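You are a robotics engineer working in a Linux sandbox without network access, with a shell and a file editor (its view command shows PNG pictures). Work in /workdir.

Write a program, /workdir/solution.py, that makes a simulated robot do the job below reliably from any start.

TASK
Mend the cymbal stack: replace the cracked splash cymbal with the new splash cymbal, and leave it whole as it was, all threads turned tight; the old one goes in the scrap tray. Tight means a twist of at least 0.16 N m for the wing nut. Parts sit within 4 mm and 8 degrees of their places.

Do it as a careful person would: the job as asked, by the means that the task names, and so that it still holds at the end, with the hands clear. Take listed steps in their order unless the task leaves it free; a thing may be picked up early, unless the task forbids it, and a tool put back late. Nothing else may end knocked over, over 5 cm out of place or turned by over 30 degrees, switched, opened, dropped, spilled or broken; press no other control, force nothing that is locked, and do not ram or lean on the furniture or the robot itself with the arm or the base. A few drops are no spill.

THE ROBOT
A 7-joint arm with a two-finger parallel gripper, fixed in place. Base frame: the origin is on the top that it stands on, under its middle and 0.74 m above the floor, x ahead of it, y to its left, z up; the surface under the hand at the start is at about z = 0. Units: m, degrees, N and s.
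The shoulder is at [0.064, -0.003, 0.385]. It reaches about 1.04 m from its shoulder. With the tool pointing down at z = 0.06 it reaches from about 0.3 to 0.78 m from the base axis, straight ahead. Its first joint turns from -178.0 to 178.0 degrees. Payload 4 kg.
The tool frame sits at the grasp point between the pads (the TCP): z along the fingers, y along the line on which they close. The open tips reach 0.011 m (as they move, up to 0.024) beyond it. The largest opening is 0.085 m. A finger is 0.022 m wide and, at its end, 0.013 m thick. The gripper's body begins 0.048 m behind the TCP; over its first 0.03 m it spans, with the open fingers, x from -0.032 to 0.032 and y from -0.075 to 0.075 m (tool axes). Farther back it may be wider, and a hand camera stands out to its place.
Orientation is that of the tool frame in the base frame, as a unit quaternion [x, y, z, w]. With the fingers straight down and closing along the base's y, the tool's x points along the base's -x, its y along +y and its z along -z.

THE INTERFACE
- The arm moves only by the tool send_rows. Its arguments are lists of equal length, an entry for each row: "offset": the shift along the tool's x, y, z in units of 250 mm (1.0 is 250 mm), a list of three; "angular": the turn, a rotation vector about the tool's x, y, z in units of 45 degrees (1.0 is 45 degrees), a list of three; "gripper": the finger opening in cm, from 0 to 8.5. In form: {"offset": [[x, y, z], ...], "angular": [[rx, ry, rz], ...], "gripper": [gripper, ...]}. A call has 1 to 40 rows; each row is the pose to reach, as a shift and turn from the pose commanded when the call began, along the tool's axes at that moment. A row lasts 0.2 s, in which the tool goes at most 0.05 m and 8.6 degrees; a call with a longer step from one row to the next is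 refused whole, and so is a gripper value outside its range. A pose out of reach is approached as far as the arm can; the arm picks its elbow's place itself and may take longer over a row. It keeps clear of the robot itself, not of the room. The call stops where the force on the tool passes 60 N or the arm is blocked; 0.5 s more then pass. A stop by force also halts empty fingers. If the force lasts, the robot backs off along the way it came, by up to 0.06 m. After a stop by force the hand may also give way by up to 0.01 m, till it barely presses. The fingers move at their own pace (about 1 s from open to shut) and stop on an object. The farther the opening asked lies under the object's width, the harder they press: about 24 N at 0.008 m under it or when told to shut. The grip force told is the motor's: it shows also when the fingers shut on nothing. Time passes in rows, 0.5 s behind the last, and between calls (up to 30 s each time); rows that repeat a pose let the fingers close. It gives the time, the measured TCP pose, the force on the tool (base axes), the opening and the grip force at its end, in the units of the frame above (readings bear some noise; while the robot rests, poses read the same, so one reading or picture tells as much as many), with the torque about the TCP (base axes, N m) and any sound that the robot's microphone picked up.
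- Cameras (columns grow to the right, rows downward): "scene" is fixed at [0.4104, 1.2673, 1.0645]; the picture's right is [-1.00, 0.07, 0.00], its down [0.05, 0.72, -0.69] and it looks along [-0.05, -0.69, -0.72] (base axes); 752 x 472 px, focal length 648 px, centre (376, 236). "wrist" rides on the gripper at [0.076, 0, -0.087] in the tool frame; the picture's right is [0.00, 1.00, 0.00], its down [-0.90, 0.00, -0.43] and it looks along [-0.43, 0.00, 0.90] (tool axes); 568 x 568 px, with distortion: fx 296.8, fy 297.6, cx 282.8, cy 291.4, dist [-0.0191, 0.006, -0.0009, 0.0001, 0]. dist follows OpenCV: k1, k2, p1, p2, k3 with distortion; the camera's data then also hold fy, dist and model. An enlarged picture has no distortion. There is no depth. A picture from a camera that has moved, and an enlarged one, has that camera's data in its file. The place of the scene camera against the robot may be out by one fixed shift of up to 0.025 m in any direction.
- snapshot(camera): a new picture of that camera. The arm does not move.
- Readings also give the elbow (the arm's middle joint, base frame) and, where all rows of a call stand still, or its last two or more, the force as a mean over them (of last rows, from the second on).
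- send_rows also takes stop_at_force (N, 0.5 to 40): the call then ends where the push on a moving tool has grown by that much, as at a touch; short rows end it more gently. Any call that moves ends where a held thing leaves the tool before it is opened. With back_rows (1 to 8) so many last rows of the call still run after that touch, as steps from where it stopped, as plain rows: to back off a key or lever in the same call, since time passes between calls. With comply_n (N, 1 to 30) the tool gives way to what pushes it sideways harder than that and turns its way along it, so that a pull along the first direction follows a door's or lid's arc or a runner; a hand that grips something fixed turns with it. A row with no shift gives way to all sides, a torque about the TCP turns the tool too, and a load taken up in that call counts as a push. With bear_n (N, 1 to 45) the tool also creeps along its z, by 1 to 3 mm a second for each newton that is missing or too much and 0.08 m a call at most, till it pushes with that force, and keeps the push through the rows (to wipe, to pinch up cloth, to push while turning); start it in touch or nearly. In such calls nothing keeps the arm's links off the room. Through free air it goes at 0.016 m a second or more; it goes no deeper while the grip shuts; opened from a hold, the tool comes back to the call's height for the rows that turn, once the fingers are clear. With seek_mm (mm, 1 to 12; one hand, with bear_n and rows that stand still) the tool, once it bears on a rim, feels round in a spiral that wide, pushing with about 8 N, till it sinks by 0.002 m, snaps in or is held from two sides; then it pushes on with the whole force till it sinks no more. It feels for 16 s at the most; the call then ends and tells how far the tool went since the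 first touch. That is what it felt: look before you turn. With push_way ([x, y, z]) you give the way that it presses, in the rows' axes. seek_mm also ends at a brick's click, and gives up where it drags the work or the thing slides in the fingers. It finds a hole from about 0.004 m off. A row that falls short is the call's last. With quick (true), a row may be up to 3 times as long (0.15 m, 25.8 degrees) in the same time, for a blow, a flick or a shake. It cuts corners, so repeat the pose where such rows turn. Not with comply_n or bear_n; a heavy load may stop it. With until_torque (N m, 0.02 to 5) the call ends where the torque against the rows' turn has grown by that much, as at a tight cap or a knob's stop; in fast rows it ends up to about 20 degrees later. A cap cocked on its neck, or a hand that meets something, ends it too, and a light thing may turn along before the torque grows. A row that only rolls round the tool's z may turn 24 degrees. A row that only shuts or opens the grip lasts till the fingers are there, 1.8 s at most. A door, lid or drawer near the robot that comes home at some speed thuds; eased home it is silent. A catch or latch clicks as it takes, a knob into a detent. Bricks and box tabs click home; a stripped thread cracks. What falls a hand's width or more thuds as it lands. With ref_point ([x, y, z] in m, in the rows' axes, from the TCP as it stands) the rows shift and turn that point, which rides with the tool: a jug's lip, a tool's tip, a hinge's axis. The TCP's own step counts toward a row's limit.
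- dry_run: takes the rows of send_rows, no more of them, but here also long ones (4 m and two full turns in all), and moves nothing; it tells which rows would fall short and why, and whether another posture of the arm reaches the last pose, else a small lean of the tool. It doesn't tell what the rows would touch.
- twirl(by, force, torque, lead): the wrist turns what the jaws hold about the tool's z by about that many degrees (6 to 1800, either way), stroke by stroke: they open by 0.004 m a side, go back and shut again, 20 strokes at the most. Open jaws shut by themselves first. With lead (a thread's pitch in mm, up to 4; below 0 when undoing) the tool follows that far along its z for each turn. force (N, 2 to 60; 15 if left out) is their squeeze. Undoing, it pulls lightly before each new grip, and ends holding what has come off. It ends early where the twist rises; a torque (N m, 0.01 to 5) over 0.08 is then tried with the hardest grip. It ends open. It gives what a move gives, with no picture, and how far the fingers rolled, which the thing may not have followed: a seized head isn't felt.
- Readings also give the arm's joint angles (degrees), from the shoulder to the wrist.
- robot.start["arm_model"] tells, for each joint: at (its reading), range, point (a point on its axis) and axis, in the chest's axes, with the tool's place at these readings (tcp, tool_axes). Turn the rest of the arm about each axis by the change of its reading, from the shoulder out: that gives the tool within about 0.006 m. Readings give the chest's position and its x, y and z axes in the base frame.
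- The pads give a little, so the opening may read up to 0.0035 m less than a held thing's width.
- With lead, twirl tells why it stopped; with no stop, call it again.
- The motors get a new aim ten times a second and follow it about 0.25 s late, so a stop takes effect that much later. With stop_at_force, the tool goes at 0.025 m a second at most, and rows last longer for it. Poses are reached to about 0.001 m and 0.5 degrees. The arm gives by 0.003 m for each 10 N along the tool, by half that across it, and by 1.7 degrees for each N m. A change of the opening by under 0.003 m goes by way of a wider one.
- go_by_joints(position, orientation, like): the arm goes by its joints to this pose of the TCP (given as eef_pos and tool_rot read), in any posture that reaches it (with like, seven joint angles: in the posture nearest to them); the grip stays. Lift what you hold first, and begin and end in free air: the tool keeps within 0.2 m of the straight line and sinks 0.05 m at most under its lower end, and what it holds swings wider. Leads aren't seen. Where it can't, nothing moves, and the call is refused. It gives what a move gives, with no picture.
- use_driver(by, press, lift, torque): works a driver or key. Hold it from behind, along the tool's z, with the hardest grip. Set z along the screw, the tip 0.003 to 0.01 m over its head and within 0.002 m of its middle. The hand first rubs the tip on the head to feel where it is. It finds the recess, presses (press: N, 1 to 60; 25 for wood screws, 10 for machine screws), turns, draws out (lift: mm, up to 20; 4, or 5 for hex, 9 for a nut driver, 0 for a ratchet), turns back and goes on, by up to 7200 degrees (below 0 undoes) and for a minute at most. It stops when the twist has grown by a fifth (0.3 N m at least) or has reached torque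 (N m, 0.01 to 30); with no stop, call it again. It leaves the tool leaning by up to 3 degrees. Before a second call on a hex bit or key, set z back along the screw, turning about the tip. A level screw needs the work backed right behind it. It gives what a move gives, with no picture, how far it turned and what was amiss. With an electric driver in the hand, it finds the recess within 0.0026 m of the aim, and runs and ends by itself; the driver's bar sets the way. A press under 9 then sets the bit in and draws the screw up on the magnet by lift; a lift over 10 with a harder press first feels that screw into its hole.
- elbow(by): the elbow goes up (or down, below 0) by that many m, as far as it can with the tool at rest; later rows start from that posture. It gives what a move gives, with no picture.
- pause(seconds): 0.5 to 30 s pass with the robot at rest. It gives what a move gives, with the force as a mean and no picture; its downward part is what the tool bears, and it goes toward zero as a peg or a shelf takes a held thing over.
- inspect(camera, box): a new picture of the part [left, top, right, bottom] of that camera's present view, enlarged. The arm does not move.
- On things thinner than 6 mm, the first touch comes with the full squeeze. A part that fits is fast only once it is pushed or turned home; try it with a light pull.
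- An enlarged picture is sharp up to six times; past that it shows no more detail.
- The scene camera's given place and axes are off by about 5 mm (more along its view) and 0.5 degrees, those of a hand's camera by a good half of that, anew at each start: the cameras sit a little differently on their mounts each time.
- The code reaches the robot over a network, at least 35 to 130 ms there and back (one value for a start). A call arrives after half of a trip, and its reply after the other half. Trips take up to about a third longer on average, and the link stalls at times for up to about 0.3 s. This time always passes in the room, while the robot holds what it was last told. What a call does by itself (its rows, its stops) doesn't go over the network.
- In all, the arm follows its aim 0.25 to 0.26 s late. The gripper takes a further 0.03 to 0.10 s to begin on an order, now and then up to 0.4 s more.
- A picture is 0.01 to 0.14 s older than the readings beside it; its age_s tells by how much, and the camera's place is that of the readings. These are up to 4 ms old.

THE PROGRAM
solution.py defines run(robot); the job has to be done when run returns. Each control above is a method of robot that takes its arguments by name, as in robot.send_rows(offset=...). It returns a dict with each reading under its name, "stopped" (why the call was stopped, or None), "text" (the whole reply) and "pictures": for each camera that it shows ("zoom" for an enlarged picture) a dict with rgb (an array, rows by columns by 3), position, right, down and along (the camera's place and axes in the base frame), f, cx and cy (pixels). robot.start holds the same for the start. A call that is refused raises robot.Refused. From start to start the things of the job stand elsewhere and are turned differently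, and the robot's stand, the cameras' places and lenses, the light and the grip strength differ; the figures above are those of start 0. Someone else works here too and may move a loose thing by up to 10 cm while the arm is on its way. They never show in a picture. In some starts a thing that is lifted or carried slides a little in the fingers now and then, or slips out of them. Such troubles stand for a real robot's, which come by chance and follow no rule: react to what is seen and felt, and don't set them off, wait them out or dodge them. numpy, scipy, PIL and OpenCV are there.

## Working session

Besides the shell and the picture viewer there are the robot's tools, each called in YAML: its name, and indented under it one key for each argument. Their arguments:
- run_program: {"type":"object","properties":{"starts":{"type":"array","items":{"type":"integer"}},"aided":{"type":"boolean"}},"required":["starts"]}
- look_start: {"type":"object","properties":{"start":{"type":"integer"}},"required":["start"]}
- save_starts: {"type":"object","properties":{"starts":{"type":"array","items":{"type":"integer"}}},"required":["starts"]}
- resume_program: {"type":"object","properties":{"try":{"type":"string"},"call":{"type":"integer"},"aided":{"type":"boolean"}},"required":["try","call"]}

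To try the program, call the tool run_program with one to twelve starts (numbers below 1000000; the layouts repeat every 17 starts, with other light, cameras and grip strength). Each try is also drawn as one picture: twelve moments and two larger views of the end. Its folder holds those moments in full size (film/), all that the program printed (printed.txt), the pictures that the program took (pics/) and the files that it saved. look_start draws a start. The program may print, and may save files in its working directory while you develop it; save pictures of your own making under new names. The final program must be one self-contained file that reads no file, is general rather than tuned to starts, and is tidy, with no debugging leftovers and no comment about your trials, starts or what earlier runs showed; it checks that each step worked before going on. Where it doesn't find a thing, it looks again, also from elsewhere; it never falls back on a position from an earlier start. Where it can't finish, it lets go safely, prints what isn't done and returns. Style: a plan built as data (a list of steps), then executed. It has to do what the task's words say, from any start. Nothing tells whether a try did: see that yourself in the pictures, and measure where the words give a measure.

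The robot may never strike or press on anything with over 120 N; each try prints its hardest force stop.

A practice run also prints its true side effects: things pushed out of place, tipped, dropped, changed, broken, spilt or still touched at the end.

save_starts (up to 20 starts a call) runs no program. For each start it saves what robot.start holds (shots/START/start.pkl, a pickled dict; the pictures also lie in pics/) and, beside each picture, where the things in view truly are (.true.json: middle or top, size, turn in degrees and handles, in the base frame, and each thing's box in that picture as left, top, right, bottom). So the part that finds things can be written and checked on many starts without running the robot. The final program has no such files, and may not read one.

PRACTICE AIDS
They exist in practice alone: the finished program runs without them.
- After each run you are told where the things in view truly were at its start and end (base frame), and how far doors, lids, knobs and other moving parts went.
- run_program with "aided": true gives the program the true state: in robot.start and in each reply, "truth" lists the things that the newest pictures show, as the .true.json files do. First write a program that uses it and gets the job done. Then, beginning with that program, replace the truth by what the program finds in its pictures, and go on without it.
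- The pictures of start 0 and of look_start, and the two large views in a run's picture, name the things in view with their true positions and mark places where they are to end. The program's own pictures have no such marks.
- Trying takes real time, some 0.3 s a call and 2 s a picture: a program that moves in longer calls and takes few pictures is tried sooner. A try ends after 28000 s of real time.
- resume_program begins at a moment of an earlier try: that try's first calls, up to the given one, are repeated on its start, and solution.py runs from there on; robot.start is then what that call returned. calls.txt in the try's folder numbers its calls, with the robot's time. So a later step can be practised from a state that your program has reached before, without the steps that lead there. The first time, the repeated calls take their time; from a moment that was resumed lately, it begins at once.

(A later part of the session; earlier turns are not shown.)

```bash
cd /workdir; cat src/f_job.py
```

```text
# ----------------------------------------------------------------------------------------------
# The job

class Job:
    """The steps of the job, with what is known of where each part is."""

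    def __init__(self, robot):
        self.robot = robot
        self.room = Room()
        self.planner = Planner(Chain(robot.start), self.room)
        self.arm = Arm(robot, self.planner)
        self.eye = Eye(robot, self.arm)
        self.where = {NUT: "rod", CHIME: "rod", FELT: "rod", OLD: "rod", NEW: "holder"}
        self.places, self.lanes, self.sides = {}, {}, {}
        self.rod = self.hold = None
        self.doubted = np.zeros(3)
        self.stroke_end = self.turned = 0.0

    # Looking

    def look_down(self, place, height, radius=None, headings=range(0, 360, 30)):
        """A picture from so high above a place, with the fingers out of the way."""
        def station(heading):
            axes = facing(heading)
            return Station([(place + height * UP + 0.12 * height * axes[:, 0] - axes @ self.eye.mount[0], axes)], heading)
        self.arm.go([station(heading) for heading in headings])
        return self.eye.look() if radius is None else self.eye.look(place, radius)

    def note(self, part, place):
        self.places[part] = place
        self.room.note(part.name, place, [(part.radius, place[2] + part.top)])
        if self.where[part] == "holder":
            self.room.note("holder", place, HOLDER_TIERS)

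    def forget(self, part):
        self.places.pop(part, None)
        self.room.things.pop(part.name, None)

    def note_stack(self):
        self.room.note("stack", self.rod, STAND_TIERS + [(part.radius, part.seat + part.top)
                                                         for part, where in self.where.items() if where == "rod"])

    def note_tray(self, sighting):
        if sighting.score < 0.45:
            raise Trouble("the scrap tray is not to be seen")
        self.room.tray = sighting.place[:2], sighting.heading

    def lookouts(self):
        """Places over which the stack may be in view, the most likely first."""
        start, scene = at(self.arm.tcp, 0.0), self.eye.room()
        guesses = sorted((STACK_LOOK.spot(view, start, 0.45) for view in (self.eye.whole, scene)), key=lambda guess: -guess.score)
        tray = spot_tray([scene], start)
        middle = (start + tray.place) / 2 if tray.score > 0.3 else start
        places = [guess.place for guess in guesses if guess.score > 0.3] + [middle]
        places += [turn(UP * angle) @ middle for angle in (15, -15, 30, -30)]
        return [place * np.clip(np.linalg.norm(place), 0.42, 0.6) / np.linalg.norm(place) for place in places]

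    def survey(self):
        lookouts = self.lookouts()
        self.arm.move(at(self.arm.tcp, max(self.arm.tcp[2], 0.43)), opening=0.085)
        for place in lookouts:
            first = self.look_down(place, 0.53, headings=[heading_of(place), heading_of(place) + 180])
            stack = STACK_LOOK.spot(first, place, 0.35)
            if stack.score > 0.6:
                break
        else:
            raise Trouble("the cymbal stack is not to be seen")
        self.rod = stack.place
        self.note_stack()
        heading = heading_of(first.tool[:, 1])
        views = [first] if apart(place, self.rod) < 0.06 else [first, self.look_down(self.rod, 0.53, headings=[heading])]
        views.append(self.look_down(self.rod, 0.53, headings=[heading + 180]))
        for view in views:
            view.hide(np.vstack([circle(at(self.rod, z), SPLASH_RADIUS + 0.006, count=24) for z in (0.085, 0.115)]))
        cells, table, floor, chart = map_table(views, self.rod)
        if table.sum() * Room.CELL ** 2 < 0.08:
            raise Trouble("the table is not to be made out")
        self.room.chart(cells, table, floor, chart)
        self.note_tray(spot_tray(views, self.rod))
        new = max((NEW_LOOK.spot(view, self.rod, 0.45, HOLDER_SEAT, [(self.rod, 0.1)]) for view in views), key=lambda new: new.score)
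        if new.score < 0.6:
            raise Trouble("the new splash is not to be seen")
        self.note(NEW, new.place)

    def measure(self):
        """Finds the rod and the hand camera's true mount from close pictures of the stack."""
        chime, heading = at(self.rod, CHIME_SEAT + CHIME_HEIGHT), heading_of(self.arm.tool[:, 1])
        rounds = []
        for swing, sense in itertools.product((0, 30, -30), (1, -1)):
            shots = [(0, [0.04, 0, 0.13]), (90, [0.05, 0.045, 0.09]), (180, [0.05, -0.045, 0.09]), (180, [0.01, 0, 0.065])]
            rounds.append(Station([(chime - facing(heading + swing + sense * angle) @ seen, facing(heading + swing + sense * angle))
                                   for angle, seen in shots]))
        views = []
        for pose in self.arm.go(rounds).poses:
            self.arm.move(*pose, rest=1)
            views.append(self.eye.look(chime - 0.02 * UP, 0.075))
        self.eye.mount, rod, agreement = calibrate(views, self.eye.mount, self.rod)
        if agreement < 0.62:
            raise Trouble("the pictures of the stack do not agree")
        self.rod = rod
        self.note_stack()

    def sight_stack(self, view):
        """Makes sure that the stand is where it was, by the topmost cymbal or felt on it."""
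        top = next((part for part in (CHIME, FELT, OLD, NEW) if self.where[part] == "rod"), None)
        look = top.look if isinstance(top, Dish) else SEATED_FELT_LOOK
        sighting = look.spot(view, self.rod, 0.11, top.seat if top else SPLASH_SEAT - FELT_HEIGHT)
        if sighting.score > 0.45 and apart(sighting.place, self.rod) > 0.006:
            self.rod = at(look.refine(self.eye.look(sighting.place, 1.4 * look.rims[0][0]), sighting.place), 0.0)
            self.note_stack()
            raise Trouble("the stand is no longer where it was")

    def locate(self, part):
        """Looks for a loose part where it was left, then all round."""
        base = HOLDER_SEAT if self.where[part] == "holder" else 0.0
        last = at(self.places[part], base)
        for shift, heading in [(0.0, 0), (0.0, 180)] + [(0.13, heading) for heading in range(0, 360, 90)]:
            near = last + shift * ahead(heading)
            try:
                view = self.look_down(near, 0.34, 0.125 + part.radius, range(heading - 90, heading + 91, 30) if shift or heading else range(0, 360, 30))
            except Trouble:
                continue
            taken = [(self.rod, 0.06)] + [(place, other.radius) for other, place in self.places.items() if other is not part and place is not None]
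            for half, least in ((0.01, 0.6), (0.125, 0.4 if part is NUT else 0.5)):
                sighting = part.look.spot(view, near, half, base, taken)
                if sighting.score > least:
                    self.note(part, part.look.refine(view, sighting.place))
                    return sighting
        raise Trouble(f"the {part.name} is not to be seen")

    def confirm(self, part, place):
        """A last close look before the fingers go to a part; a place that has been checked anew is trusted."""
        view = self.eye.look(place + part.top * UP / 2, part.radius + 0.025)
        seen, share = part.fit(view, place, np.eye(3), np.eye(3), (0.002, 0.002, 0.0005, 0.7, 0.7, 0.1))
        if share > 0.55 and apart(seen, place) < 0.004:
            return at(seen, place[2])
        if apart(place, self.doubted) < 0.003:
            return place
        self.doubted = place
        if self.where[part] == "rod":
            self.sight_stack(self.look_down(place, 0.3))
        raise Trouble(f"the {part.name} may no longer be where it was")

    def fit_hold(self, part, view, spread, inset=0 * UP):
        """Corrects where the held bore is between the pads by a part that lies so far from it; False where that is not seen."""
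        tool = self.arm.tool
        trials = [(x, 0, z) for x in (0, -0.005, 0.005, -0.01, 0.01) for z in (0, spread[2])]
        seen, share = part.fit(view, self.bore() + tool @ inset, tool @ self.hold.axes, tool, spread, trials)
        if share > 0.77:
            self.hold.bore += (tool.T @ (seen - self.bore()) - inset) * [1, 0, 1]
        return share > 0.77

    def sight_hold(self):
        """Looks how the part sits in the fingers; for the chime, True only where the felt lies flat in its cup."""
        part = self.hold.part
        view = self.eye.look(self.bore(), part.radius * 1.25 + 0.012)
        if isinstance(part, Knob):
            return self.fit_hold(part, view, (0.003, 0.0005, 0.003, 0.5, 4.0, 0.3))
        if part is not CHIME:
            return self.fit_hold(part, view, (0.005, 0.001, 0.0003, 1.2, 0.3, 1.2))
        spread = (0.005, 0.001, 0.005, 1.2, 0.3, 1.2)
        self.fit_hold(CHIME, view, spread)
        return self.fit_hold(FELT, view.reds(), spread, SHEET * self.hold.axes[:, 2] + [0, 0, 0.0006])

    # Holding

    def took(self, hold):
        self.hold, self.where[hold.part] = hold, "hand"
        self.planner.load = hold.part.spheres(hold)
        self.forget(hold.part)
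        self.note_stack()

    def left(self, where):
        self.where[self.hold.part] = where
        self.hold, self.planner.load = None, np.zeros((0, 4))
        self.note_stack()

    def holds(self, part):
        return self.arm.squeeze > 5 and 0.0012 < self.arm.gap and abs(self.arm.gap - part.width) < 0.005

    def shut_on(self, part):
        self.arm.grip(part.shut)
        if not self.holds(part):
            self.arm.grip(0.062)
            self.arm.shift(0.05 * UP)
            raise Trouble(f"the fingers missed the {part.name}")

    def bore(self):
        return self.arm.tcp + self.arm.tool @ self.hold.bore

    def sink(self, height, step, force=3.0):
        """Lowers the held part till its bore is at that height; False where it touched on the way."""
        return self.arm.shift((height - self.bore()[2]) * UP, step=step, stop_at_force=force)

    def lift(self, height):
        self.arm.shift(max(height - self.bore()[2], 0.0) * UP, step=0.01)
        if not self.holds(self.hold.part):
            raise Slipped(f"the {self.hold.part.name} is not in the fingers")

    # Taking

    def take_knob(self, part):
        """Grips a part from above; out of a tight place it takes it with the hand leaning, and sets it down to take it anew."""
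        headings, leans = range(0, 360, 30), (0, 25, -25)
        if self.where[part] == "rod":
            place, leans = at(self.rod, part.seat), (0,)
        else:
            wings = self.locate(part).heading
            place = self.places[part]
            headings = (wings + 90, wings - 90) if part is NUT else headings
        self.arm.move(self.arm.place, opening=part.opened)
        station = self.arm.go([part.station(place, heading, lean) for heading in headings for lean in leans],
                              ignore=(part.name, "stack" if self.where[part] == "rod" else ""))
        seen = self.confirm(part, place)
        grip = station.poses[1][0] + seen - place
        self.arm.move(grip + 0.03 * UP, stop_at_force=4)
        if not self.arm.move(grip, step=0.004, stop_at_force=4):
            self.arm.move(grip + 0.065 * UP)
            raise Trouble(f"the fingers touched something on the way to the {part.name}")
        self.arm.settle(grip)
        self.shut_on(part)
        self.took(Hold(part, self.arm.tool.T @ (seen - self.arm.tcp) * [1, 0, 1], self.arm.axes.T))
        self.lift(place[2] + 0.075)
        if station.way:
            self.park()
            raise Trouble(f"the {part.name} had to be moved out of a tight place")

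    def pinches(self, dish, where, place, sides=(1, -1), step=6):
        """Stations at the rim of a cymbal; a steeper hand spares the wrist, but tilts the cymbal more."""
        pitches = {"rod": (16.0,) if dish is CHIME else (-3.0, 3.0), "holder": (3.0, 9.0, 15.0, 21.0), "table": (40.0,)}[where]
        pinches = [Pinch(dish, place, heading_of(place) + swing, pitch, side, 0.009 if where == "table" else dish.lead)
                   for swing in range(-150, 151, step) for pitch in pitches for side in sides]
        return [Station(pinch.poses(), pinch, (pinch.pitch - pitches[0]) / (4 if where == "rod" else 8)
                        + 3 * (pinch.side != self.sides.get(dish, pinch.side))) for pinch in pinches]

    def take_dish(self, dish):
        where = self.where[dish]
        if where != "rod":
            self.locate(dish)
        place = at(self.rod, dish.seat) if where == "rod" else self.places[dish]
        self.arm.move(self.arm.place, opening=0.022)
        pinch = self.arm.go(self.pinches(dish, where, place), ignore=("stack",) if where == "rod" else (dish.name, where)).way
        self.confirm(dish, place)
        ready = pinch.row(0, 0.022, slack=0.003, back=0.033)
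        self.arm.move(*pinch.row(0, 0.022, slack=0.003, back=0.04, up=0.012))
        arrived = self.arm.move(*ready, step=0.004, stop_at_force=4)
        if arrived:
            self.arm.settle(ready[0])
            play = self.arm.place - ready[0]
            arrived = self.arm.move(pinch.row(0, 0.022, slack=0.003)[0] + play, step=0.004, stop_at_force=3)
        if not arrived:
            self.arm.move(*pinch.row(0, 0.022, back=0.045, up=0.004))
            self.arm.shift(0.04 * UP)
            raise Trouble(f"the fingers touched something on the way to the {dish.name}")
        rows = [pinch.row(tilt, 0.022) for tilt in np.linspace(0, pinch.tilt, int(pinch.tilt / 2.5) + 2)]
        rows += [pinch.row(pinch.tilt, opening) for opening in (0.017, 0.012, 0.012, 0.007, 0.0, 0.0, 0.0)]
        self.arm.send([(place + play, axes, opening) for place, axes, opening in rows])
        if not self.holds(dish):
            self.leave_rim(pinch)
            raise Trouble(f"the fingers missed the {dish.name}")
        self.took(pinch.hold())
        self.lift(place[2] + 0.08)

    # Putting down

    def leave_rim(self, pinch):
        """Lets a pinched cymbal rock down on what it touches, and draws the fingers out."""
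        play = self.arm.place - pinch.row(pinch.tilt, 0.0)[0]
        rows = [pinch.row(pinch.tilt, 0.013)] * 2
        rows += [pinch.row(tilt, 0.013) for tilt in np.linspace(pinch.tilt, 0, int(pinch.tilt / 2.5) + 2)]
        opening = 0.013 if pinch.place[2] < 0.01 else 0.022
        rows += [pinch.row(0, opening, slack=0.004, back=back) for back in (0, 0, 0.005, 0.01, 0.015, 0.02, 0.03, 0.04)]
        self.arm.send([(place + play, axes, opening) for place, axes, opening in rows])
        self.arm.move(pinch.row(0, opening, back=0.045, up=0.04)[0])

    def free_spots(self, part):
        """Places on the bare table round the stack, each with a cost that grows as it gets cramped, far or in the way."""
        cells = grid(self.rod, 0.35, 0.025).reshape(-1, 2)
        spots = np.c_[cells, np.full(len(cells), 0.01)]
        room = np.minimum(self.room.lookup(self.room.table_margin, spots), self.room.distance(spots)) - part.radius
        cost = (np.maximum(0.07 - room, 0) / 0.03) ** 2 + (np.linalg.norm(cells - self.rod[:2], axis=1) / 0.25) ** 2
< truncated lines 282-374 >
...[self.eye.look()], self.room.tray[0], 0.26)
        if tray.score > 0.5 and apart(tray.place, self.room.tray[0]) > 0.012:
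            self.note_tray(tray)
            raise Trouble("the scrap tray is no longer where it was")
        self.lay(station, "tray")

    def slips_on(self):
        """Lowers the held part a little; True where the rod has gone into its bore, and into that of the felt in the chime."""
        part = self.hold.part
        if part is NUT:
            if not self.sink(ROD_TOP - 0.004, 0.001):
                self.arm.seek(4, 0.004)
            return self.holds(NUT) and self.bore()[2] < ROD_TOP - 0.003
        if part is CHIME:
            return self.sink(ROD_TOP - 0.007, 0.001) and self.sight_hold()
        return self.sink(ROD_TOP - 0.009, 0.001)

    def thread(self):
        """Lowers the held part over the rod, feeling round for its bore; one that will not go is set down to be taken anew."""
        part = self.hold.part
        offsets = spiral(0.0022, 4, heading_of(self.arm.tool[:, 2]), 2.5) if part in (OLD, NEW) else spiral(0.0016, 1 if part is NUT else 2)
        self.sight_hold()
        self.arm.settle(at(self.rod, self.bore()[2]), self.hold.bore, tries=1)
        if self.sink(ROD_TOP + 0.006, 0.005):
            for offset in offsets[:1] + offsets:
                self.arm.settle(at(self.rod + offset, ROD_TOP + 0.004), self.hold.bore, within=0.001)
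                if self.slips_on():
                    return
                self.lift(ROD_TOP + 0.004)
                self.sight_hold()
        self.lift(0.19)
        if part not in (OLD, NEW):
            self.park()
        raise Trouble(f"the {part.name} does not go over the rod")

    def centre(self):
        """Feels for the rod on all sides of the bore, and gives the place of the TCP that has it in the middle."""
        middle, across = self.arm.tcp, self.arm.tool[:, 0]
        for way in (np.cross(UP, across), across):
            self.arm.settle(middle)
            start, touches = self.arm.place, []
            for sense in (1, -1):
                self.arm.move(start + 0.004 * sense * way, step=0.0006, stop_at_force=2)
                touches.append(self.arm.tcp)
            middle = middle + way * ((np.mean(touches, axis=0) - middle) @ way)
        return middle

    def seat(self):
        """Lowers the threaded part to its seat; where it catches on the rod's sleeve, it feels round for the way on."""
        part, middle = self.hold.part, None
        for offset in spiral(0.0008, 1):
            if self.sink(part.seat + 0.005, 0.003) and self.sink(part.seat - 0.005, 0.001):
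                break
            if self.bore()[2] < part.seat + 0.0035:
                return
            self.arm.shift(0.003 * UP)
            middle = self.centre() if middle is None else middle
            self.arm.settle(middle + offset, within=0.0004)
        self.lift(0.19)
        raise Trouble(f"the {part.name} does not seat")

    def stack(self):
        hold, part = self.hold, self.hold.part
        if isinstance(part, Dish):
            stations = self.pinches(part, "rod", at(self.rod, part.seat), (hold.side,))
            for station in stations:
                station.poses = [(at(self.rod, 0.19) - station.way.axes @ hold.bore, station.way.axes)] + station.poses[2::-1]
        else:
            stations = [Station([(at(self.rod, z + part.over), facing(heading)) for z in (0.19, part.seat)]) for heading in range(0, 360, 30)]
        station = self.arm.go(stations, ignore=("stack",), level=self.level())
        self.sight_stack(self.eye.look())
        self.thread()
        self.seat()
        if part is FELT:
            self.rod = at((self.rod + self.bore()) / 2, 0.0)
        self.left("rod")
        if isinstance(part, Dish):
            self.leave_rim(station.way)
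        else:
            self.arm.grip(part.opened)
            self.arm.move(at(self.rod, 0.22))

    # The nut: the hand works it in strokes of half a turn; angles count anticlockwise from the stroke's end

    def nut_stations(self, headings, angles):
        """Stations over the rod, with the hand at one of the headings and at one of the angles of its stroke."""
        return [Station([(at(self.rod, z + NUT.over), facing(heading - angle + turned)) for z, turned in
                         ((0.19, angle), (NUT_SEAT, angle), (NUT_SEAT, 90), (NUT_SEAT, 0), (NUT_SEAT, 90), (NUT_SEAT, 180))],
                        (heading - angle, angle), rank / 10)
                for heading in headings for rank, angle in enumerate(angles)]

    def grip_nut(self, angles):
        """Grips the nut on the rod between its wings."""
        top = at(self.rod, NUT_SEAT + NUT_HEIGHT)
        self.sight_stack(self.look_down(top, 0.2))
        wings = NUT_LOOK.spot(self.eye.look(top, 0.04), self.rod, 0.003, NUT_SEAT).heading
        self.arm.move(self.arm.place, opening=NUT.opened)
        station = self.arm.go(self.nut_stations((wings + 90, wings - 90), angles), ignore=("stack",))
        self.stroke_end, self.turned = station.way
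        grip = station.poses[1][0]
        self.arm.move(grip + 0.036 * UP)
        if not self.arm.move(grip, step=0.004, stop_at_force=4):
            self.arm.move(*station.poses[0])
            raise Trouble("the fingers touched the nut from above")
        self.arm.settle(grip)
        self.shut_on(NUT)

    def roll(self, to, step, lead, **options):
        """Rolls the hand to an angle of its stroke, rising by lead for each turn; False where that was cut short."""
        place, start = self.arm.place, self.turned

        def row(angle):
            return at(place, max(place[2] + lead * (angle - start) / 360, NUT_SEAT + NUT.over - 0.001)), facing(self.stroke_end + angle)

        angles = np.linspace(start, to, math.ceil(abs(to - start) / step) + 1)[1:]
        done = self.arm.send([(*row(angle), self.arm.opening) for angle in angles], **options)
        self.turned = to if done else (heading_of(self.arm.tool[:, 1]) - self.stroke_end + 90) % 360 - 90
        self.arm.place, self.arm.axes = row(self.turned)
        return done

    def wind(self, to, step=22.5, **options):
        """Turns the nut along its thread; a hand that is off centre swings round the rod, which tells where that is."""
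        before, start = self.arm.tcp, self.turned
        done = self.roll(to, step, THREAD_PITCH, **options)
        if abs(self.turned - start) > 120:
            self.rod = self.rod + 0.5 * at((before + self.arm.tcp) / 2 - self.rod, 0.0)
        return done

    def grip_anew(self, to):
        """Lets go of the nut, goes to the other end of the stroke and grips it again."""
        self.arm.move(self.arm.place, opening=0.062)
        self.arm.move(at(self.rod, self.arm.place[2]))
        self.roll(to, 22.5, 0.0)
        self.shut_on(NUT)

    def nut_is_fast(self):
        """Tries the nut with a light pull."""
        place = self.arm.place
        self.arm.move(place, rest=3)
        rest, fast = self.arm.force[2], False
        for rise in (0.0015, 0.003, 0.0045):
            self.arm.move(place + rise * UP, rest=3)
            fast = self.arm.force[2] - rest < -2.5
            if fast:
                break
        self.arm.move(place)
        return fast

    def unscrew(self):
        self.grip_nut(range(0, 101, 20))
        self.wind(self.turned + 50, 8.0)
        strokes = round(2 * (THREAD_TOP - NUT_SEAT) / THREAD_PITCH)
        for stroke in range(2 * strokes):
            self.wind(180)
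            if stroke >= strokes - 2 and not self.nut_is_fast():
                break
            self.grip_anew(0)
        else:
            raise Trouble("the nut does not come off")
        self.took(Hold(NUT, np.array([0.0, 0.0, NUT.over]), self.arm.tool.T))
        self.lift(0.19)

    def twist(self, samples=4):
        """The torque about the rod, as a mean."""
        return np.mean([self.arm.read(self.robot.pause(seconds=0.5))["torque"][2] for _ in range(samples)])

    def set_nut_on(self):
        self.stroke_end, self.turned = self.arm.go(self.nut_stations(range(0, 360, 15), [180]), ignore=("stack",)).way
        self.sight_stack(self.eye.look())
        self.thread()
        self.sink(THREAD_TOP - 0.004, 0.001, 4)
        self.left("rod")

    def start_thread(self):
        if not self.holds(NUT):
            self.grip_nut(range(180, 79, -20))
            if self.nut_is_fast():
                return
        for _ in range(6):
            self.wind(0, 15.0, bear_n=4)
            self.arm.place = at(self.arm.place, self.arm.tcp[2] - 0.001)
            fast = self.nut_is_fast()
            self.grip_anew(180)
            if fast:
                return
        raise Trouble("the nut does not take the thread")

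    def nip_up(self):
        """Turns the nut on in small steps till it is tight; False where it turns out to be still running free."""
        for step in range(25):
            if self.turned < 1:
                self.grip_anew(180)
            self.wind(max(self.turned - 4, 0))
            twist = self.twist()
            if twist > 1.35 * TIGHT:
                return True
            if step >= 4 and twist < 0.25 * TIGHT:
                break
        return False

    def tighten(self):
        if not self.holds(NUT):
            self.grip_nut(range(180, 79, -20))
        for _ in range(22):
            if self.turned < 1:
                self.grip_anew(180)
            near = self.arm.place[2] - NUT.over < NUT_SEAT + 0.002
            if not self.wind(0, 10.0 if near else 22.5, until_torque=0.1) and self.nip_up():
                return self.back_off()
        raise Trouble("the nut does not get tight")

    # Steps

    def bring(self, part, goal):
        if self.where[part] == goal:
            return
        if self.hold is None:
            if part is NUT and self.where[part] == "rod":
                self.unscrew()
            else:
                (self.take_dish if isinstance(part, Dish) else self.take_knob)(part)
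        {"table": self.park, "tray": self.scrap, "rod": self.set_nut_on if part is NUT else self.stack}[goal]()

    def lies_in_tray(self, view):
        sighting = OLD.look.spot(view, self.room.tray[0], 0.1, TRAY_FLOOR + SPLASH_HEIGHT - SHEET)
        return sighting.score > 0.35 and self.room.off_tray(sighting.place) < -SPLASH_RADIUS / 2

    def check_tray(self):
        if not (self.lies_in_tray(self.eye.look()) or self.lies_in_tray(self.look_down(at(self.room.tray[0], 0.0), 0.36))):
            raise Trouble("the cracked splash is not to be seen in the tray")

    def check_stack(self):
        view = self.look_down(at(self.rod, NUT_SEAT), 0.25, 0.1)
        if STACK_LOOK.spot(view, self.rod, 0.01).score < 0.6 or NUT.look.spot(view, self.rod, 0.01, NUT_SEAT).score < 0.35:
            raise Trouble("the stack does not look whole")

    # After trouble

    def back_off(self):
        """Takes the fingers off the nut, where they hold it on the rod."""
        if self.hold is None and self.holds(NUT):
            self.arm.grip(0.062)
            self.arm.shift(0.08 * UP)

    def recover(self):
        """Finds out whether a part that left the fingers has fallen back on the rod or the holder, or into the tray."""
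        part, last = self.hold.part, at(self.bore(), 0.0)
        seats = {"rod": at(self.rod, THREAD_TOP if part is NUT else part.seat)}
        if part is NEW:
            seats["holder"] = at(self.room.things["holder"][0][0], HOLDER_SEAT)
        self.left("table")
        self.note(part, last)
        self.arm.shift(0.04 * UP, opening=0.062)
        for where, place in seats.items():
            if apart(place, last) < 0.06 and part.look.spot(self.look_down(place, 0.2, part.radius + 0.03), place, 0.004, place[2]).score > 0.5:
                self.forget(part)
                self.where[part] = where
                return self.note_stack() if where == "rod" else self.note(part, place)
        if part is OLD and self.lies_in_tray(self.look_down(at(self.room.tray[0], 0.0), 0.36)):
            self.forget(part)
            self.where[part] = "tray"

    def put_aside(self):
        if self.hold is not None:
            self.park()

    def put_back(self):
        if self.hold is not None:
            self.stack()

    def withdraw(self):
        self.back_off()
        self.arm.move(at(self.arm.place, max(self.arm.place[2], 0.25)))

    def attempt(self, title, action, *arguments):
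        """Runs a step, again where it meets with trouble; False where it could not be done."""
        slipped = False
        for _ in range(6):
            try:
                if slipped and self.hold is not None:
                    self.recover()
                slipped = False
                action(self, *arguments)
                return True
            except (Trouble, self.robot.Refused) as trouble:
                print(f"{title}: {trouble}")
                slipped = isinstance(trouble, Slipped) or (self.hold is not None and not self.holds(self.hold.part))
                try:
                    self.back_off()
                except (Trouble, self.robot.Refused):
                    pass
        return False


# Each step: its title, whether later steps depend on it, what to do and with what.
PLAN = [
    ("find the stack, the new splash and the tray", True, Job.survey),
    ("measure the stack", True, Job.measure),
    ("plan where parts can be set down", True, Job.reserve),
    ("unscrew the wing nut and set it down", True, Job.bring, NUT, "table"),
    ("take off the chime with the top felt", True, Job.bring, CHIME, "table"),
    ("take off the middle felt", True, Job.bring, FELT, "table"),
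    ("put the cracked splash in the scrap tray", True, Job.bring, OLD, "tray"),
    ("see that it lies in the tray", False, Job.check_tray),
    ("put the new splash on the rod", True, Job.bring, NEW, "rod"),
    ("put the middle felt back", True, Job.bring, FELT, "rod"),
    ("put the chime back with the top felt", True, Job.bring, CHIME, "rod"),
    ("set the wing nut on the rod", True, Job.bring, NUT, "rod"),
    ("start it on its thread", True, Job.start_thread),
    ("turn the wing nut tight", True, Job.tighten),
    ("see that the stack is whole", False, Job.check_stack),
]

# What is done instead of the rest where a needed step fails.
RETREAT = [
    ("set down what is held", Job.put_aside),
    ("put it on the rod, where there is no other room", Job.put_back),
    ("lift the hand clear", Job.withdraw),
]


def run(robot):
    job, undone = Job(robot), []
    for number, (title, needed, *step) in enumerate(PLAN):
        if job.attempt(title, *step):
            continue
        undone.append(title)
        if needed:
            undone += [later[0] for later in PLAN[number + 1:]]
            for way_out in RETREAT:
                job.attempt(*way_out)
            break
    print("Not done: " + "; ".join(undone) if undone else "Done.")
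```

```bash
cd /workdir; sed -n 274,380p src/f_job.py
```

```text
        self.arm.move(pinch.row(0, opening, back=0.045, up=0.04)[0])

    def free_spots(self, part):
        """Places on the bare table round the stack, each with a cost that grows as it gets cramped, far or in the way."""
        cells = grid(self.rod, 0.35, 0.025).reshape(-1, 2)
        spots = np.c_[cells, np.full(len(cells), 0.01)]
        room = np.minimum(self.room.lookup(self.room.table_margin, spots), self.room.distance(spots)) - part.radius
        cost = (np.maximum(0.07 - room, 0) / 0.03) ** 2 + (np.linalg.norm(cells - self.rod[:2], axis=1) / 0.25) ** 2
        for user, lane in self.lanes.items():
            if user is not part:
                aside = np.linalg.norm(cells[:, None] - lane[:, :2], axis=2) - part.radius
                cost += (np.maximum(0.04 - (outside(aside, lane[:, 2] - part.top) - lane[:, 3]).min(axis=1), 0) / 0.02) ** 2
        return [(at(cells[i], 0.0), cost[i]) for i in np.argsort(cost) if room[i] > 0.012]

    def chime_stations(self, sides):
        return [Station(station.poses[::-1], dataclasses.replace(station.way, lead=CHIME.lead), cost)
                for spot, cost in self.free_spots(CHIME)[:60] for station in self.pinches(CHIME, "table", spot, sides, 20)]

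    def knob_stations(self):
        tools = [turn(angle * UP) @ self.hold.axes.T for angle in range(0, 360, 45)]
        return [Station([(spot + rise * UP - tool @ self.hold.bore, tool) for rise in (0.06, 0.0)], cost=cost)
                for spot, cost in self.free_spots(self.hold.part)[:30] for tool in tools]

    def lane(self, station):
        return np.vstack([self.planner.sweep(station), [*station.way.place, station.way.dish.radius]])

    def reserve(self):
        """Chooses which way up the hand takes each cymbal, and notes the lanes in which nothing should be parked."""
        def ends(dish, sides):
            yield self.pinches(dish, "rod", at(self.rod, dish.seat), sides), ("stack",)
            if dish is OLD:
                yield self.tray_stations(sides), ("tray", "stack")
            elif dish is NEW:
                yield self.pinches(NEW, "holder", self.places[NEW], sides), (NEW.name, "holder", "stack")
            else:
                yield self.chime_stations(sides), ()

        for dish in (OLD, NEW, CHIME):
            options = [sum((self.planner.rank(stations, self.arm.joints, ignore)[:1] for stations, ignore in ends(dish, [side])), [])
                       for side in (1, -1)]
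            best = min(options, key=lambda option: (-len(option), sum(station.cost for station in option)))
            if best:
                self.sides[dish], self.lanes[dish] = best[0].way.side, np.vstack([self.lane(station) for station in best])

    def park(self):
        part = self.hold.part
        if part in (OLD, NEW):
            stations = [station for spot, cost in self.free_spots(part)[:20] for station in self.lay_stations(spot, (self.hold.side,), 30, cost)]
            return self.lay(self.arm.go(stations), "table")
        stations = self.chime_stations((self.hold.side,)) if part is CHIME else self.knob_stations()
        station = self.arm.go(stations, ignore=(), level=self.level())
        self.sink(0.016, 0.02, 6)
        if self.sink(-0.006, 0.002) or self.bore()[2] > (0.018 if part is CHIME else 0.011):
            self.room.note(f"something under the {part.name}", self.bore(), [(0.04, TRAY_RIM)])
            self.lift(0.07)
            raise Trouble(f"the {part.name} did not come down on the table")
        place = station.way.place if part is CHIME else at(self.bore(), 0.0)
        self.left("table")
        if part is CHIME:
            self.lanes[part] = self.lane(station)
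            self.leave_rim(station.way)
        else:
            self.arm.grip(part.opened)
            self.arm.shift(0.065 * UP)
        self.note(part, place)

    def level(self):
        """The tool direction that has to stay upright while the part is carried."""
        return self.hold.axes[:, 2] if self.hold.part is CHIME else None

    def lay_stations(self, place, sides, step, cost=0.0, offset=0 * UP):
        """Ways to bring the far edge of a held splash down, so that it comes to lie at a place; an offset is come in from."""
        stations = []
        for heading, pitch, side in itertools.product(range(0, 360, step), (22.0, 17.0), sides):
            pinch = Pinch(LYING, place + offset + 0.003 * ahead(heading), heading, pitch, side, OLD.lead)
            touch, ramp = pinch.row(pinch.tilt, 0.0)[0], pinch.ramp()
            way = [touch + 0.07 * UP - 0.03 * ahead(heading) + 5 * offset, touch + 0.012 * UP + 2.5 * offset, touch + 0.007 * UP]
            if offset @ ahead(heading) < 0.001:
                poses = [(spot, pinch.axes) for spot in way] + [ramp[i][:2] for i in (6, -4, -1)]
                stations.append(Station(poses, pinch, cost + (22 - pitch) / 3))
        return stations

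    def tray_stations(self, sides):
        middle, turned = self.room.tray
        offsets = [u * ahead(turned) + v * ahead(turned + 90) for u, v in itertools.product((0, 0.012, -0.012), repeat=2)]
        return [station for offset in offsets for station in self.lay_stations(at(middle, TRAY_FLOOR), sides, 10, 125 * np.linalg.norm(offset), offset)]

    def lay(self, station, where):
        pinch = station.way
        self.arm.move(*station.poses[1], step=0.015, stop_at_force=3)
        self.arm.move(*station.poses[2], step=0.004, stop_at_force=2)
        self.arm.shift(-0.013 * UP, step=0.002, stop_at_force=2)
        if not self.holds(self.hold.part):
            raise Slipped(f"the {self.hold.part.name} is not in the fingers")
        self.left(where)
        play = self.arm.place - pinch.row(pinch.tilt, 0.0)[0]
        self.arm.send([(place + play, axes, opening) for place, axes, opening in pinch.ramp()])

    def scrap(self):
        station = self.arm.go(self.tray_stations((self.hold.side,)), ignore=("tray",))
        tray = spot_tray([self.eye.look()], self.room.tray[0], 0.26)
        if tray.score > 0.5 and apart(tray.place, self.room.tray[0]) > 0.012:
            self.note_tray(tray)
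            raise Trouble("the scrap tray is no longer where it was")
        self.lay(station, "tray")

    def slips_on(self):
```

```bash
cd /workdir; cat dev/lib.py dev/probe.py dev/sum.py dev/tr.sh dev/pics.py dev/build.sh dev/ed.py; ls runs | tail -30
```

```text
import glob,pickle,sys,os,time
src=''.join(open(f).read() for f in sorted(glob.glob('/workdir/src/[a-y]_*.py')))
exec(compile(src,'sol','exec'))
np.set_printoptions(precision=2,suppress=True,linewidth=200)
def logs():
    for s in range(17):
        d=pickle.load(open(glob.glob(f'/workdir/runs/01[78]_start{s}/log.pkl')[0],'rb')); T={}
        for e in d['log']:
            for t in e['truth']: T.setdefault(t['name'],t)
        yield s,d,T
CAMERA_PLACE=np.array([0.076,0,-0.087]); CAMERA_AXES=np.array([[0.0, -0.9029, -0.4299], [1.0, 0.0, 0.0], [0.0, -0.4299, 0.9029]])
NOM=(CAMERA_PLACE,Rotation.from_matrix(CAMERA_AXES).as_matrix())
def mkview(e,mount=NOM):
    v=View(e['pic'],mount,e['tcp'],e['tool']); v.hide_hand(e['gap']); return v
def tile(ims,n,path='/workdir/v/m.png',labels=None):
    ims=[np.ascontiguousarray(np.clip(m,0,255).astype(np.uint8)[...,::-1]) for m in ims]
    H=max(m.shape[0] for m in ims); W=max(m.shape[1] for m in ims)
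    ims=[np.pad(m,((0,H-m.shape[0]),(0,W-m.shape[1]),(0,0))) for m in ims]
    for i,m in enumerate(ims): cv2.putText(m,str(labels[i] if labels else i),(3,14),0,0.5,(0,0,255),1)
    while len(ims)%n: ims.append(np.zeros_like(ims[0]))
    cv2.imwrite(path,np.vstack([np.hstack(ims[i:i+n]) for i in range(0,len(ims),n)]))
def dots(im,px,col=(0,255,0)):
    for p in np.round(px).astype(int).reshape(-1,2):
        if 0<=p[0]<im.shape[1] and 0<=p[1]<im.shape[0]: im[max(p[1]-1,0):p[1]+1,max(p[0]-1,0):p[0]+1]=col
import json
def loadpic(path):
    d=json.load(open(path.replace('.png','.json'))); d['rgb']=cv2.imread(path)[...,::-1].copy(); return d
def fileview(path,gap,mount=NOM):
    pic=loadpic(path); p,A=camera_pose(pic); tool=A@NOM[1].T
    v=View(pic,mount,p-tool@NOM[0],tool); v.hide_hand(gap); return v
def runpics(folder):
    meta=json.load(open(folder+'/meta.json')); calls=open(folder+'/calls.txt').read()
    files=sorted(f for f in glob.glob(folder+'/pics/*.png') if not os.path.basename(f).startswith('000'))
    files.sort(key=lambda f:int(os.path.basename(f).split('_')[0]))
    assert len(files)==len(meta),(len(files),len(meta))
    for m,f in zip(meta,files):
        m['file']=f; m['tcp']=np.array(m['tcp']); m['tool']=Rotation.from_quat(m['rot']).as_matrix()
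        m['T']={}
        for t in m['truth']: m['T'].setdefault(t['name'],[]).append(t)
    return meta
def metaview(m,mount=None):
    pic=loadpic(m['file']); v=View(pic,mount or [np.array(x) for x in m['mount']],m['tcp'],m['tool']); v.hide_hand(m['gap']); return v

def roomof(folder):
    M=runpics(folder); vs=[metaview(m) for m in M if m['who'].endswith('survey>look_down>look')]
    rod=np.array([m['rod'] for m in M if m['rod']][0])
    for view in vs: view.hide(np.vstack([circle(at(rod, z), SPLASH_RADIUS + 0.006, count=24) for z in (0.085, 0.115)]))
    room=Room(); maps=map_table(vs,rod); room.chart(*maps)
    return room,vs,maps,rod
def loadgo(folder,i=-1):
    g=pickle.load(open(folder+'/gos.pkl','rb'))[i]; room=roomof(folder)[0]
    start=pickle.load(open('/workdir/shots/%d/start.pkl'%(int(folder.split('start')[1])%17),'rb'))
    room.things,room.tray,room.wall=g['things'],g['tray'],g['wall']; pl=Planner(Chain(start),room); pl.load=g['load']
    return pl,g
class Fake:
    def __init__(s,st): s.start=st
def jobof(folder):
    room,vs,maps,rod=roomof(folder); M=runpics(folder)
    job=Job(Fake(pickle.load(open('/workdir/shots/%d/start.pkl'%(int(folder.split('start')[1])%17),'rb'))))
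    job.room.chart(*maps); job.rod=rod; job.note_stack(); job.note_tray(spot_tray(vs,rod))
    job.note(NEW,at([t for m in M for t in m['truth'] if t['name']=='new splash cymbal'][0]['centre'],HOLDER_SEAT))
    q,_=job.planner.chain.postures(np.array([at(rod,0.3)]),np.array([facing(heading_of(rod))]),np.array([0])); job.arm.joints=q[0]
    return job


# ---- development probe ----
import pickle as _pk, json as _json, sys as _sys, time as _time, traceback as _tb
_run = run
class _Spy:
    def __init__(s, robot):
        s._r = robot; s.start = robot.start; s.Refused = robot.Refused; s.n = 0; s.f = open('trace.txt', 'w'); s.meta = []; s.t = 0; s.truth = {}; s.gos = []; s.last = robot.start
    def __getattr__(s, name):
        fn = getattr(s._r, name)
        def call(**kw):
            fr = _sys._getframe(1); who = []; job = None
            while fr:
                if fr.f_code.co_name not in ('send', 'call', 'run', '<listcomp>', '<genexpr>', 'bring', 'travel') and fr.f_globals is globals(): who.append(fr.f_code.co_name)
                if isinstance(fr.f_locals.get('self'), Job): job = fr.f_locals['self']
                fr = fr.f_back
            who = '>'.join(who[::-1])
            try: o = fn(**kw)
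            except s.Refused as e:
                s.f.write(f'REFUSED {who} {name} {e}\n'); s.f.flush(); raise
            s.n += 1; o0 = o
            if 'time' not in o: o = dict(s.last, pictures=o.get('pictures'), truth=o.get('truth'), text='')
            s.last = o; s.t = o['time']
            R = Rotation.from_quat(o['tool_rot']).as_matrix()
            ex = [l[:110] for l in o['text'].split('\n') if l and not l.startswith(('time', 'eef_pos', 'tool_rot', 'ft_force', 'torque', 'finger_gap', 'gripper_force', 'joint angles', 'elbow', 'chest', 'joints allow', 'truth', 'mean force'))]
            F = o.get('mean force', o['ft_force'])
            line = f"{s.n} {o['time']:.0f} {who} {np.round(np.array(o['eef_pos'])*1e3,1).tolist()} h{heading_of(R[:,1]):.0f} F{np.round(F,1).tolist()} T{o['torque'][2]} g{o['finger_gap']*1e3:.1f}/{o['gripper_force']:.0f}"
            if name == 'go_by_joints': line += f" q{np.round(o['joint angles']).astype(int).tolist()} dq{np.abs(np.array(o['joint angles'])-kw['like']).max():.0f}"
            if o.get('pictures') and name in ('snapshot', 'inspect'):
                pic = list(o['pictures'].values())[0]
                tr = o.get('truth') or []
                s.meta.append(dict(n=s.n, who=who, cam=list(o['pictures'])[0], tcp=o['eef_pos'], rot=o['tool_rot'], gap=o['finger_gap'], truth=tr, f=pic['f'], cx=pic['cx'],
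                                   mount=[m.tolist() for m in job.eye.mount] if job and hasattr(job, 'eye') else None, rod=None if job is None or getattr(job, 'rod', None) is None else job.rod.tolist(),
                                   hold=None if job is None or getattr(job, 'hold', None) is None else [job.hold.part.name, job.hold.bore.tolist(), job.hold.axes.tolist(), job.hold.side]))
                _json.dump(s.meta, open('meta.json', 'w'))
                line += ' PIC' + str(len(s.meta) - 1) + ' ' + ' '.join(f"{t['name'].split()[-1 if 'spl' not in t['name'] else 0]}{np.round(np.array(t.get('centre',t.get('top')))*1e3).astype(int).tolist()}/{t.get('tilt')}" for t in tr if any(k in t['name'] for k in ('splash', 'felt', 'chime', 'nut')))
            s.f.write(line + ' ' + ' | '.join(ex) + '\n'); s.f.flush()
            return o0
        return call
def run(robot):
    spy = _Spy(robot)
    _spot = Round.spot
    def spot(self, *a, **k):
        r = _spot(self, *a, **k); spy.f.write(f'   spot r{self.rims[0][0]*1e3:.0f} {np.round(r.place*1e3,1).tolist()} {r.score:.2f} {r.heading}\n'); return r
    Round.spot = spot
    _go = Arm.go
    def go(self, *a, **k):
        room = self.planner.room
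        if room.cells is not None and not hasattr(spy, 'mapped'):
            spy.mapped = 1; _pk.dump(dict(cells=room.cells[0, 0], table_margin=room.table_margin.astype('f4'), tall_distance=room.tall_distance.astype('f4'), unseen=room.unseen.astype('f4'), start={k: v for k, v in robot.start.items() if k != 'pictures'}), open('room.pkl', 'wb'))
        spy.gos.append(dict(n=spy.n, things=dict(room.things), tray=room.tray, wall=room.wall, load=self.planner.load, joints=self.joints, stations=[(x.poses, x.cost) for x in a[0]], k=k, a=a[1:])); _pk.dump(spy.gos, open('gos.pkl', 'wb'))
        t = _time.process_time(); r = _go(self, *a, **k); spy.f.write(f'   go cost {r.cost:.1f} of {len(a[0])} cpu {_time.process_time()-t:.1f}\n'); return r
    Arm.go = go
    _sh = Job.sight_hold
    def sh(self):
        b = self.hold.bore.copy(); r = _sh(self); spy.f.write(f'   sight {self.hold.part.name} ' + ('' if r else 'None') + str(np.round((self.hold.bore - b) * 1e3, 1).tolist()) + '\n'); return r
    Job.sight_hold = sh
    _init = Trouble.__init__
    def init(self, *a): _init(self, *a); spy.f.write(f'   TROUBLE {a}\n')
    Trouble.__init__ = init
    try: _run(spy)
    except Exception: print(_tb.format_exc()[-900:]); spy.f.write(_tb.format_exc())
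    spy.f.close()
import sys,glob,re,collections
import numpy as np
for f in sorted(glob.glob('/workdir/runs/'+sys.argv[1])):
    try: L=open(f+'/trace.txt').read().split('\n')
    except Exception: print(f,'no trace'); continue
    out=[]; probes=0; seats=0; tw=[]; fmax=(0,''); extra=collections.Counter(); tare=[]; strokes=0; zend=0
    def flush():
        global probes,seats
        if probes or seats: out.append(f'p{probes}s{seats}')
        probes=seats=0
    for l in L:
        if l.startswith('   sight'):
            m=re.search(r'sight ([a-z ]*) (None.*|\[.*\])',l); 
            if m.group(1)[-5:]!='chime' or not probes or 1: out.append(m.group(1).split()[-1][:2]+m.group(2).replace(' ',''))
        elif 'TROUBLE' in l: flush(); out.append('!'+l[13:50].strip("',)"))
        elif 'Traceback' in l or 'REFUSED' in l: out.append(l[:90])
        m=re.match(r'(\d+) (\d+) (\S+) \[(.*?)\] h\S+ F\[(.*?)\] T(\S+) g(\S+)(.*)',l)
        if not m: continue
        who=m.group(3); F=np.array(eval(m.group(5))); 
        if np.hypot(*F[:2])>fmax[0]: fmax=(np.hypot(*F[:2]),m.group(1)+who.split('>')[1])
        if 'thread>lift' in who: probes+=1
        if re.search(r'seat>shift',who): seats+=1
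        if 'leave_rim' in who or 'stack>grip' in who or 'start_thread' in who: flush()
        if 'nip_up>twist' in who: tw.append(float(m.group(6))); zend=eval(m.group(4))[2]
        if 'set_nut_on>twist' in who: tare.append(float(m.group(6)))
        for x in m.group(8).split('|'):
            if re.search('leant|heard|sound|thud|crack\\b|click|hardest|left the',x) and 'PIC' not in x: extra[re.sub(r'\d+','#',x.strip())[:45]]+=1
    print(f[-11:],' '.join(out),f'| tw {np.mean(tw[-4:]):.2f} z{zend}' if tw else '',f'lat {fmax[0]:.0f}@{fmax[1]}',dict(extra) or '')
#!/bin/bash
# tr.sh run from to [exclude-regex]
awk -v a=$2 -v b=$3 '{ if ($1 ~ /^[0-9]+$/) n=$1; if (n>=a && n<=b) print }' /workdir/runs/$1/trace.txt | grep -vE "${4:-zzzz}" | sed -E 's/>shift>move|>move|>go>go/ /; s/stopped in row ([0-9]+): the (force|torque).*/STOP\1/; s/ PIC([0-9]+) .*/ PIC\1/; s/, /,/g; s/  +/ /g' | cut -c1-${W:-170}
import sys; sys.path.insert(0,'/workdir/dev')
from lib import *
f='/workdir/runs/'+sys.argv[1]; meta=runpics(f); idx=[int(a) for a in sys.argv[2].split(',')]
size=int(sys.argv[3]) if len(sys.argv)>3 else 480
ims=[]
for i in idx:
    im=cv2.imread(meta[i]['file'])[...,::-1]; ims.append(cv2.resize(im,(size,int(size*im.shape[0]/im.shape[1])),interpolation=cv2.INTER_AREA))
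    print(i,meta[i]['who'],(meta[i]['tcp']*1e3).round(1),[(t['name'],(np.array(t.get('centre',t.get('top')))*1e3).round(1).tolist(),t.get('tilt')) for t in meta[i]['truth'] if any(k in t['name'] for k in ('splash','felt','chime','nut'))])
tile(ims,min(len(ims),max(1,1600//size)),labels=idx)
#!/bin/bash
cd /workdir
if [ "$1" = final ]; then cat src/[a-y]_*.py > solution.py; else cat src/[a-y]_*.py dev/probe.py > solution.py; fi
python3 -m pyflakes solution.py 2>/dev/null; python3 -c "import ast;ast.parse(open('solution.py').read())"; wc -l solution.py
def edit(p,*pairs):
    p='/workdir/src/'+p; s=open(p).read()
    for a,b in zip(pairs[::2],pairs[1::2]):
        assert s.count(a)==1,(s.count(a),a)
        s=s.replace(a,b)
    open(p,'w').write(s)
def between(p,a,b,new):
    p='/workdir/src/'+p; s=open(p).read()
    i=s.index(a); j=s.index(b,i); open(p,'w').write(s[:i]+new+s[j:])
024_start54
024_start55
024_start56
024_start57
024_start58
024_start59
024_start60
024_start61
024_start62
025_start60
026_start60
027_start62
028_start41
029_start41
030_start56
030_start57
030_start60
030_start61
031_start63
031_start64
031_start65
031_start66
031_start67
031_start68
031_start69
031_start70
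031_start71
031_start72
031_start73
031_start74
```

```bash
cd /workdir; grep -l "left the" runs/*/trace.txt | while read f; do echo "== $f"; grep -B1 "left the tool" $f | grep -v TROUBLE | cut -c1-200; done; ls runs | wc -l; ls runs/*/trace.txt | wc -l
```

```text
== runs/023_start49/trace.txt
251 478 attempt>take_dish [385.6, 503.0, 53.3] h169 F[-0.1, -0.3, 2.1] T-0.04 g2.3/32 
252 481 attempt>take_dish>lift>shift>move [386.1, 503.3, 124.4] h169 F[-0.7, 0.5, -0.6] T0.02 g0.1/30 stopped in row 8: the held thing left the tool; the commanded pose is now the measured one
== runs/031_start64/trace.txt
229 465 attempt>take_dish [361.9, 568.5, 54.5] h174 F[0.4, 0.0, 0.2] T-0.01 g2.0/20 
230 467 attempt>take_dish>lift>shift>move [362.6, 568.4, 126.1] h174 F[-0.9, 0.6, 0.3] T0.02 g0.0/20 stopped in row 8: the held thing left the tool; the commanded pose is now the measured one
== runs/031_start66/trace.txt
126 268 attempt>park>sink>shift>move [367.0, 510.0, 59.0] h160 F[-0.5, -0.1, 0.5] T0.04 g1.5/28 
127 270 attempt>park>sink>shift>move [366.7, 508.9, 42.9] h160 F[0.2, 0.5, -1.0] T-0.01 g0.1/28 stopped in row 11: the held thing left the tool; the commanded pose is now the measured one
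== runs/031_start71/trace.txt
97 203 attempt>unscrew>lift>shift>move [360.4, 388.6, 218.5] h132 F[0.1, -0.1, 0.2] T-0.01 g20.5/34 
98 206 attempt>park>go>go [457.5, 314.2, 214.9] h46 F[-0.1, -1.0, 0.2] T0.01 g0.0/27 q[24, 40, -23, 89, 18, 54, 83] dq27 heard: thud | stopped: the held thing left the tool; the commanded pose is now 
--
244 476 attempt>take_dish [390.5, 575.9, 53.6] h166 F[0.3, 0.0, 0.2] T-0.01 g1.9/28 
245 478 attempt>take_dish>lift>shift>move [390.4, 577.0, 106.8] h166 F[-0.7, 0.2, 0.6] T-0.03 g0.0/26 stopped in row 8: the held thing left the tool; the commanded pose is now the measured one
98
61
```

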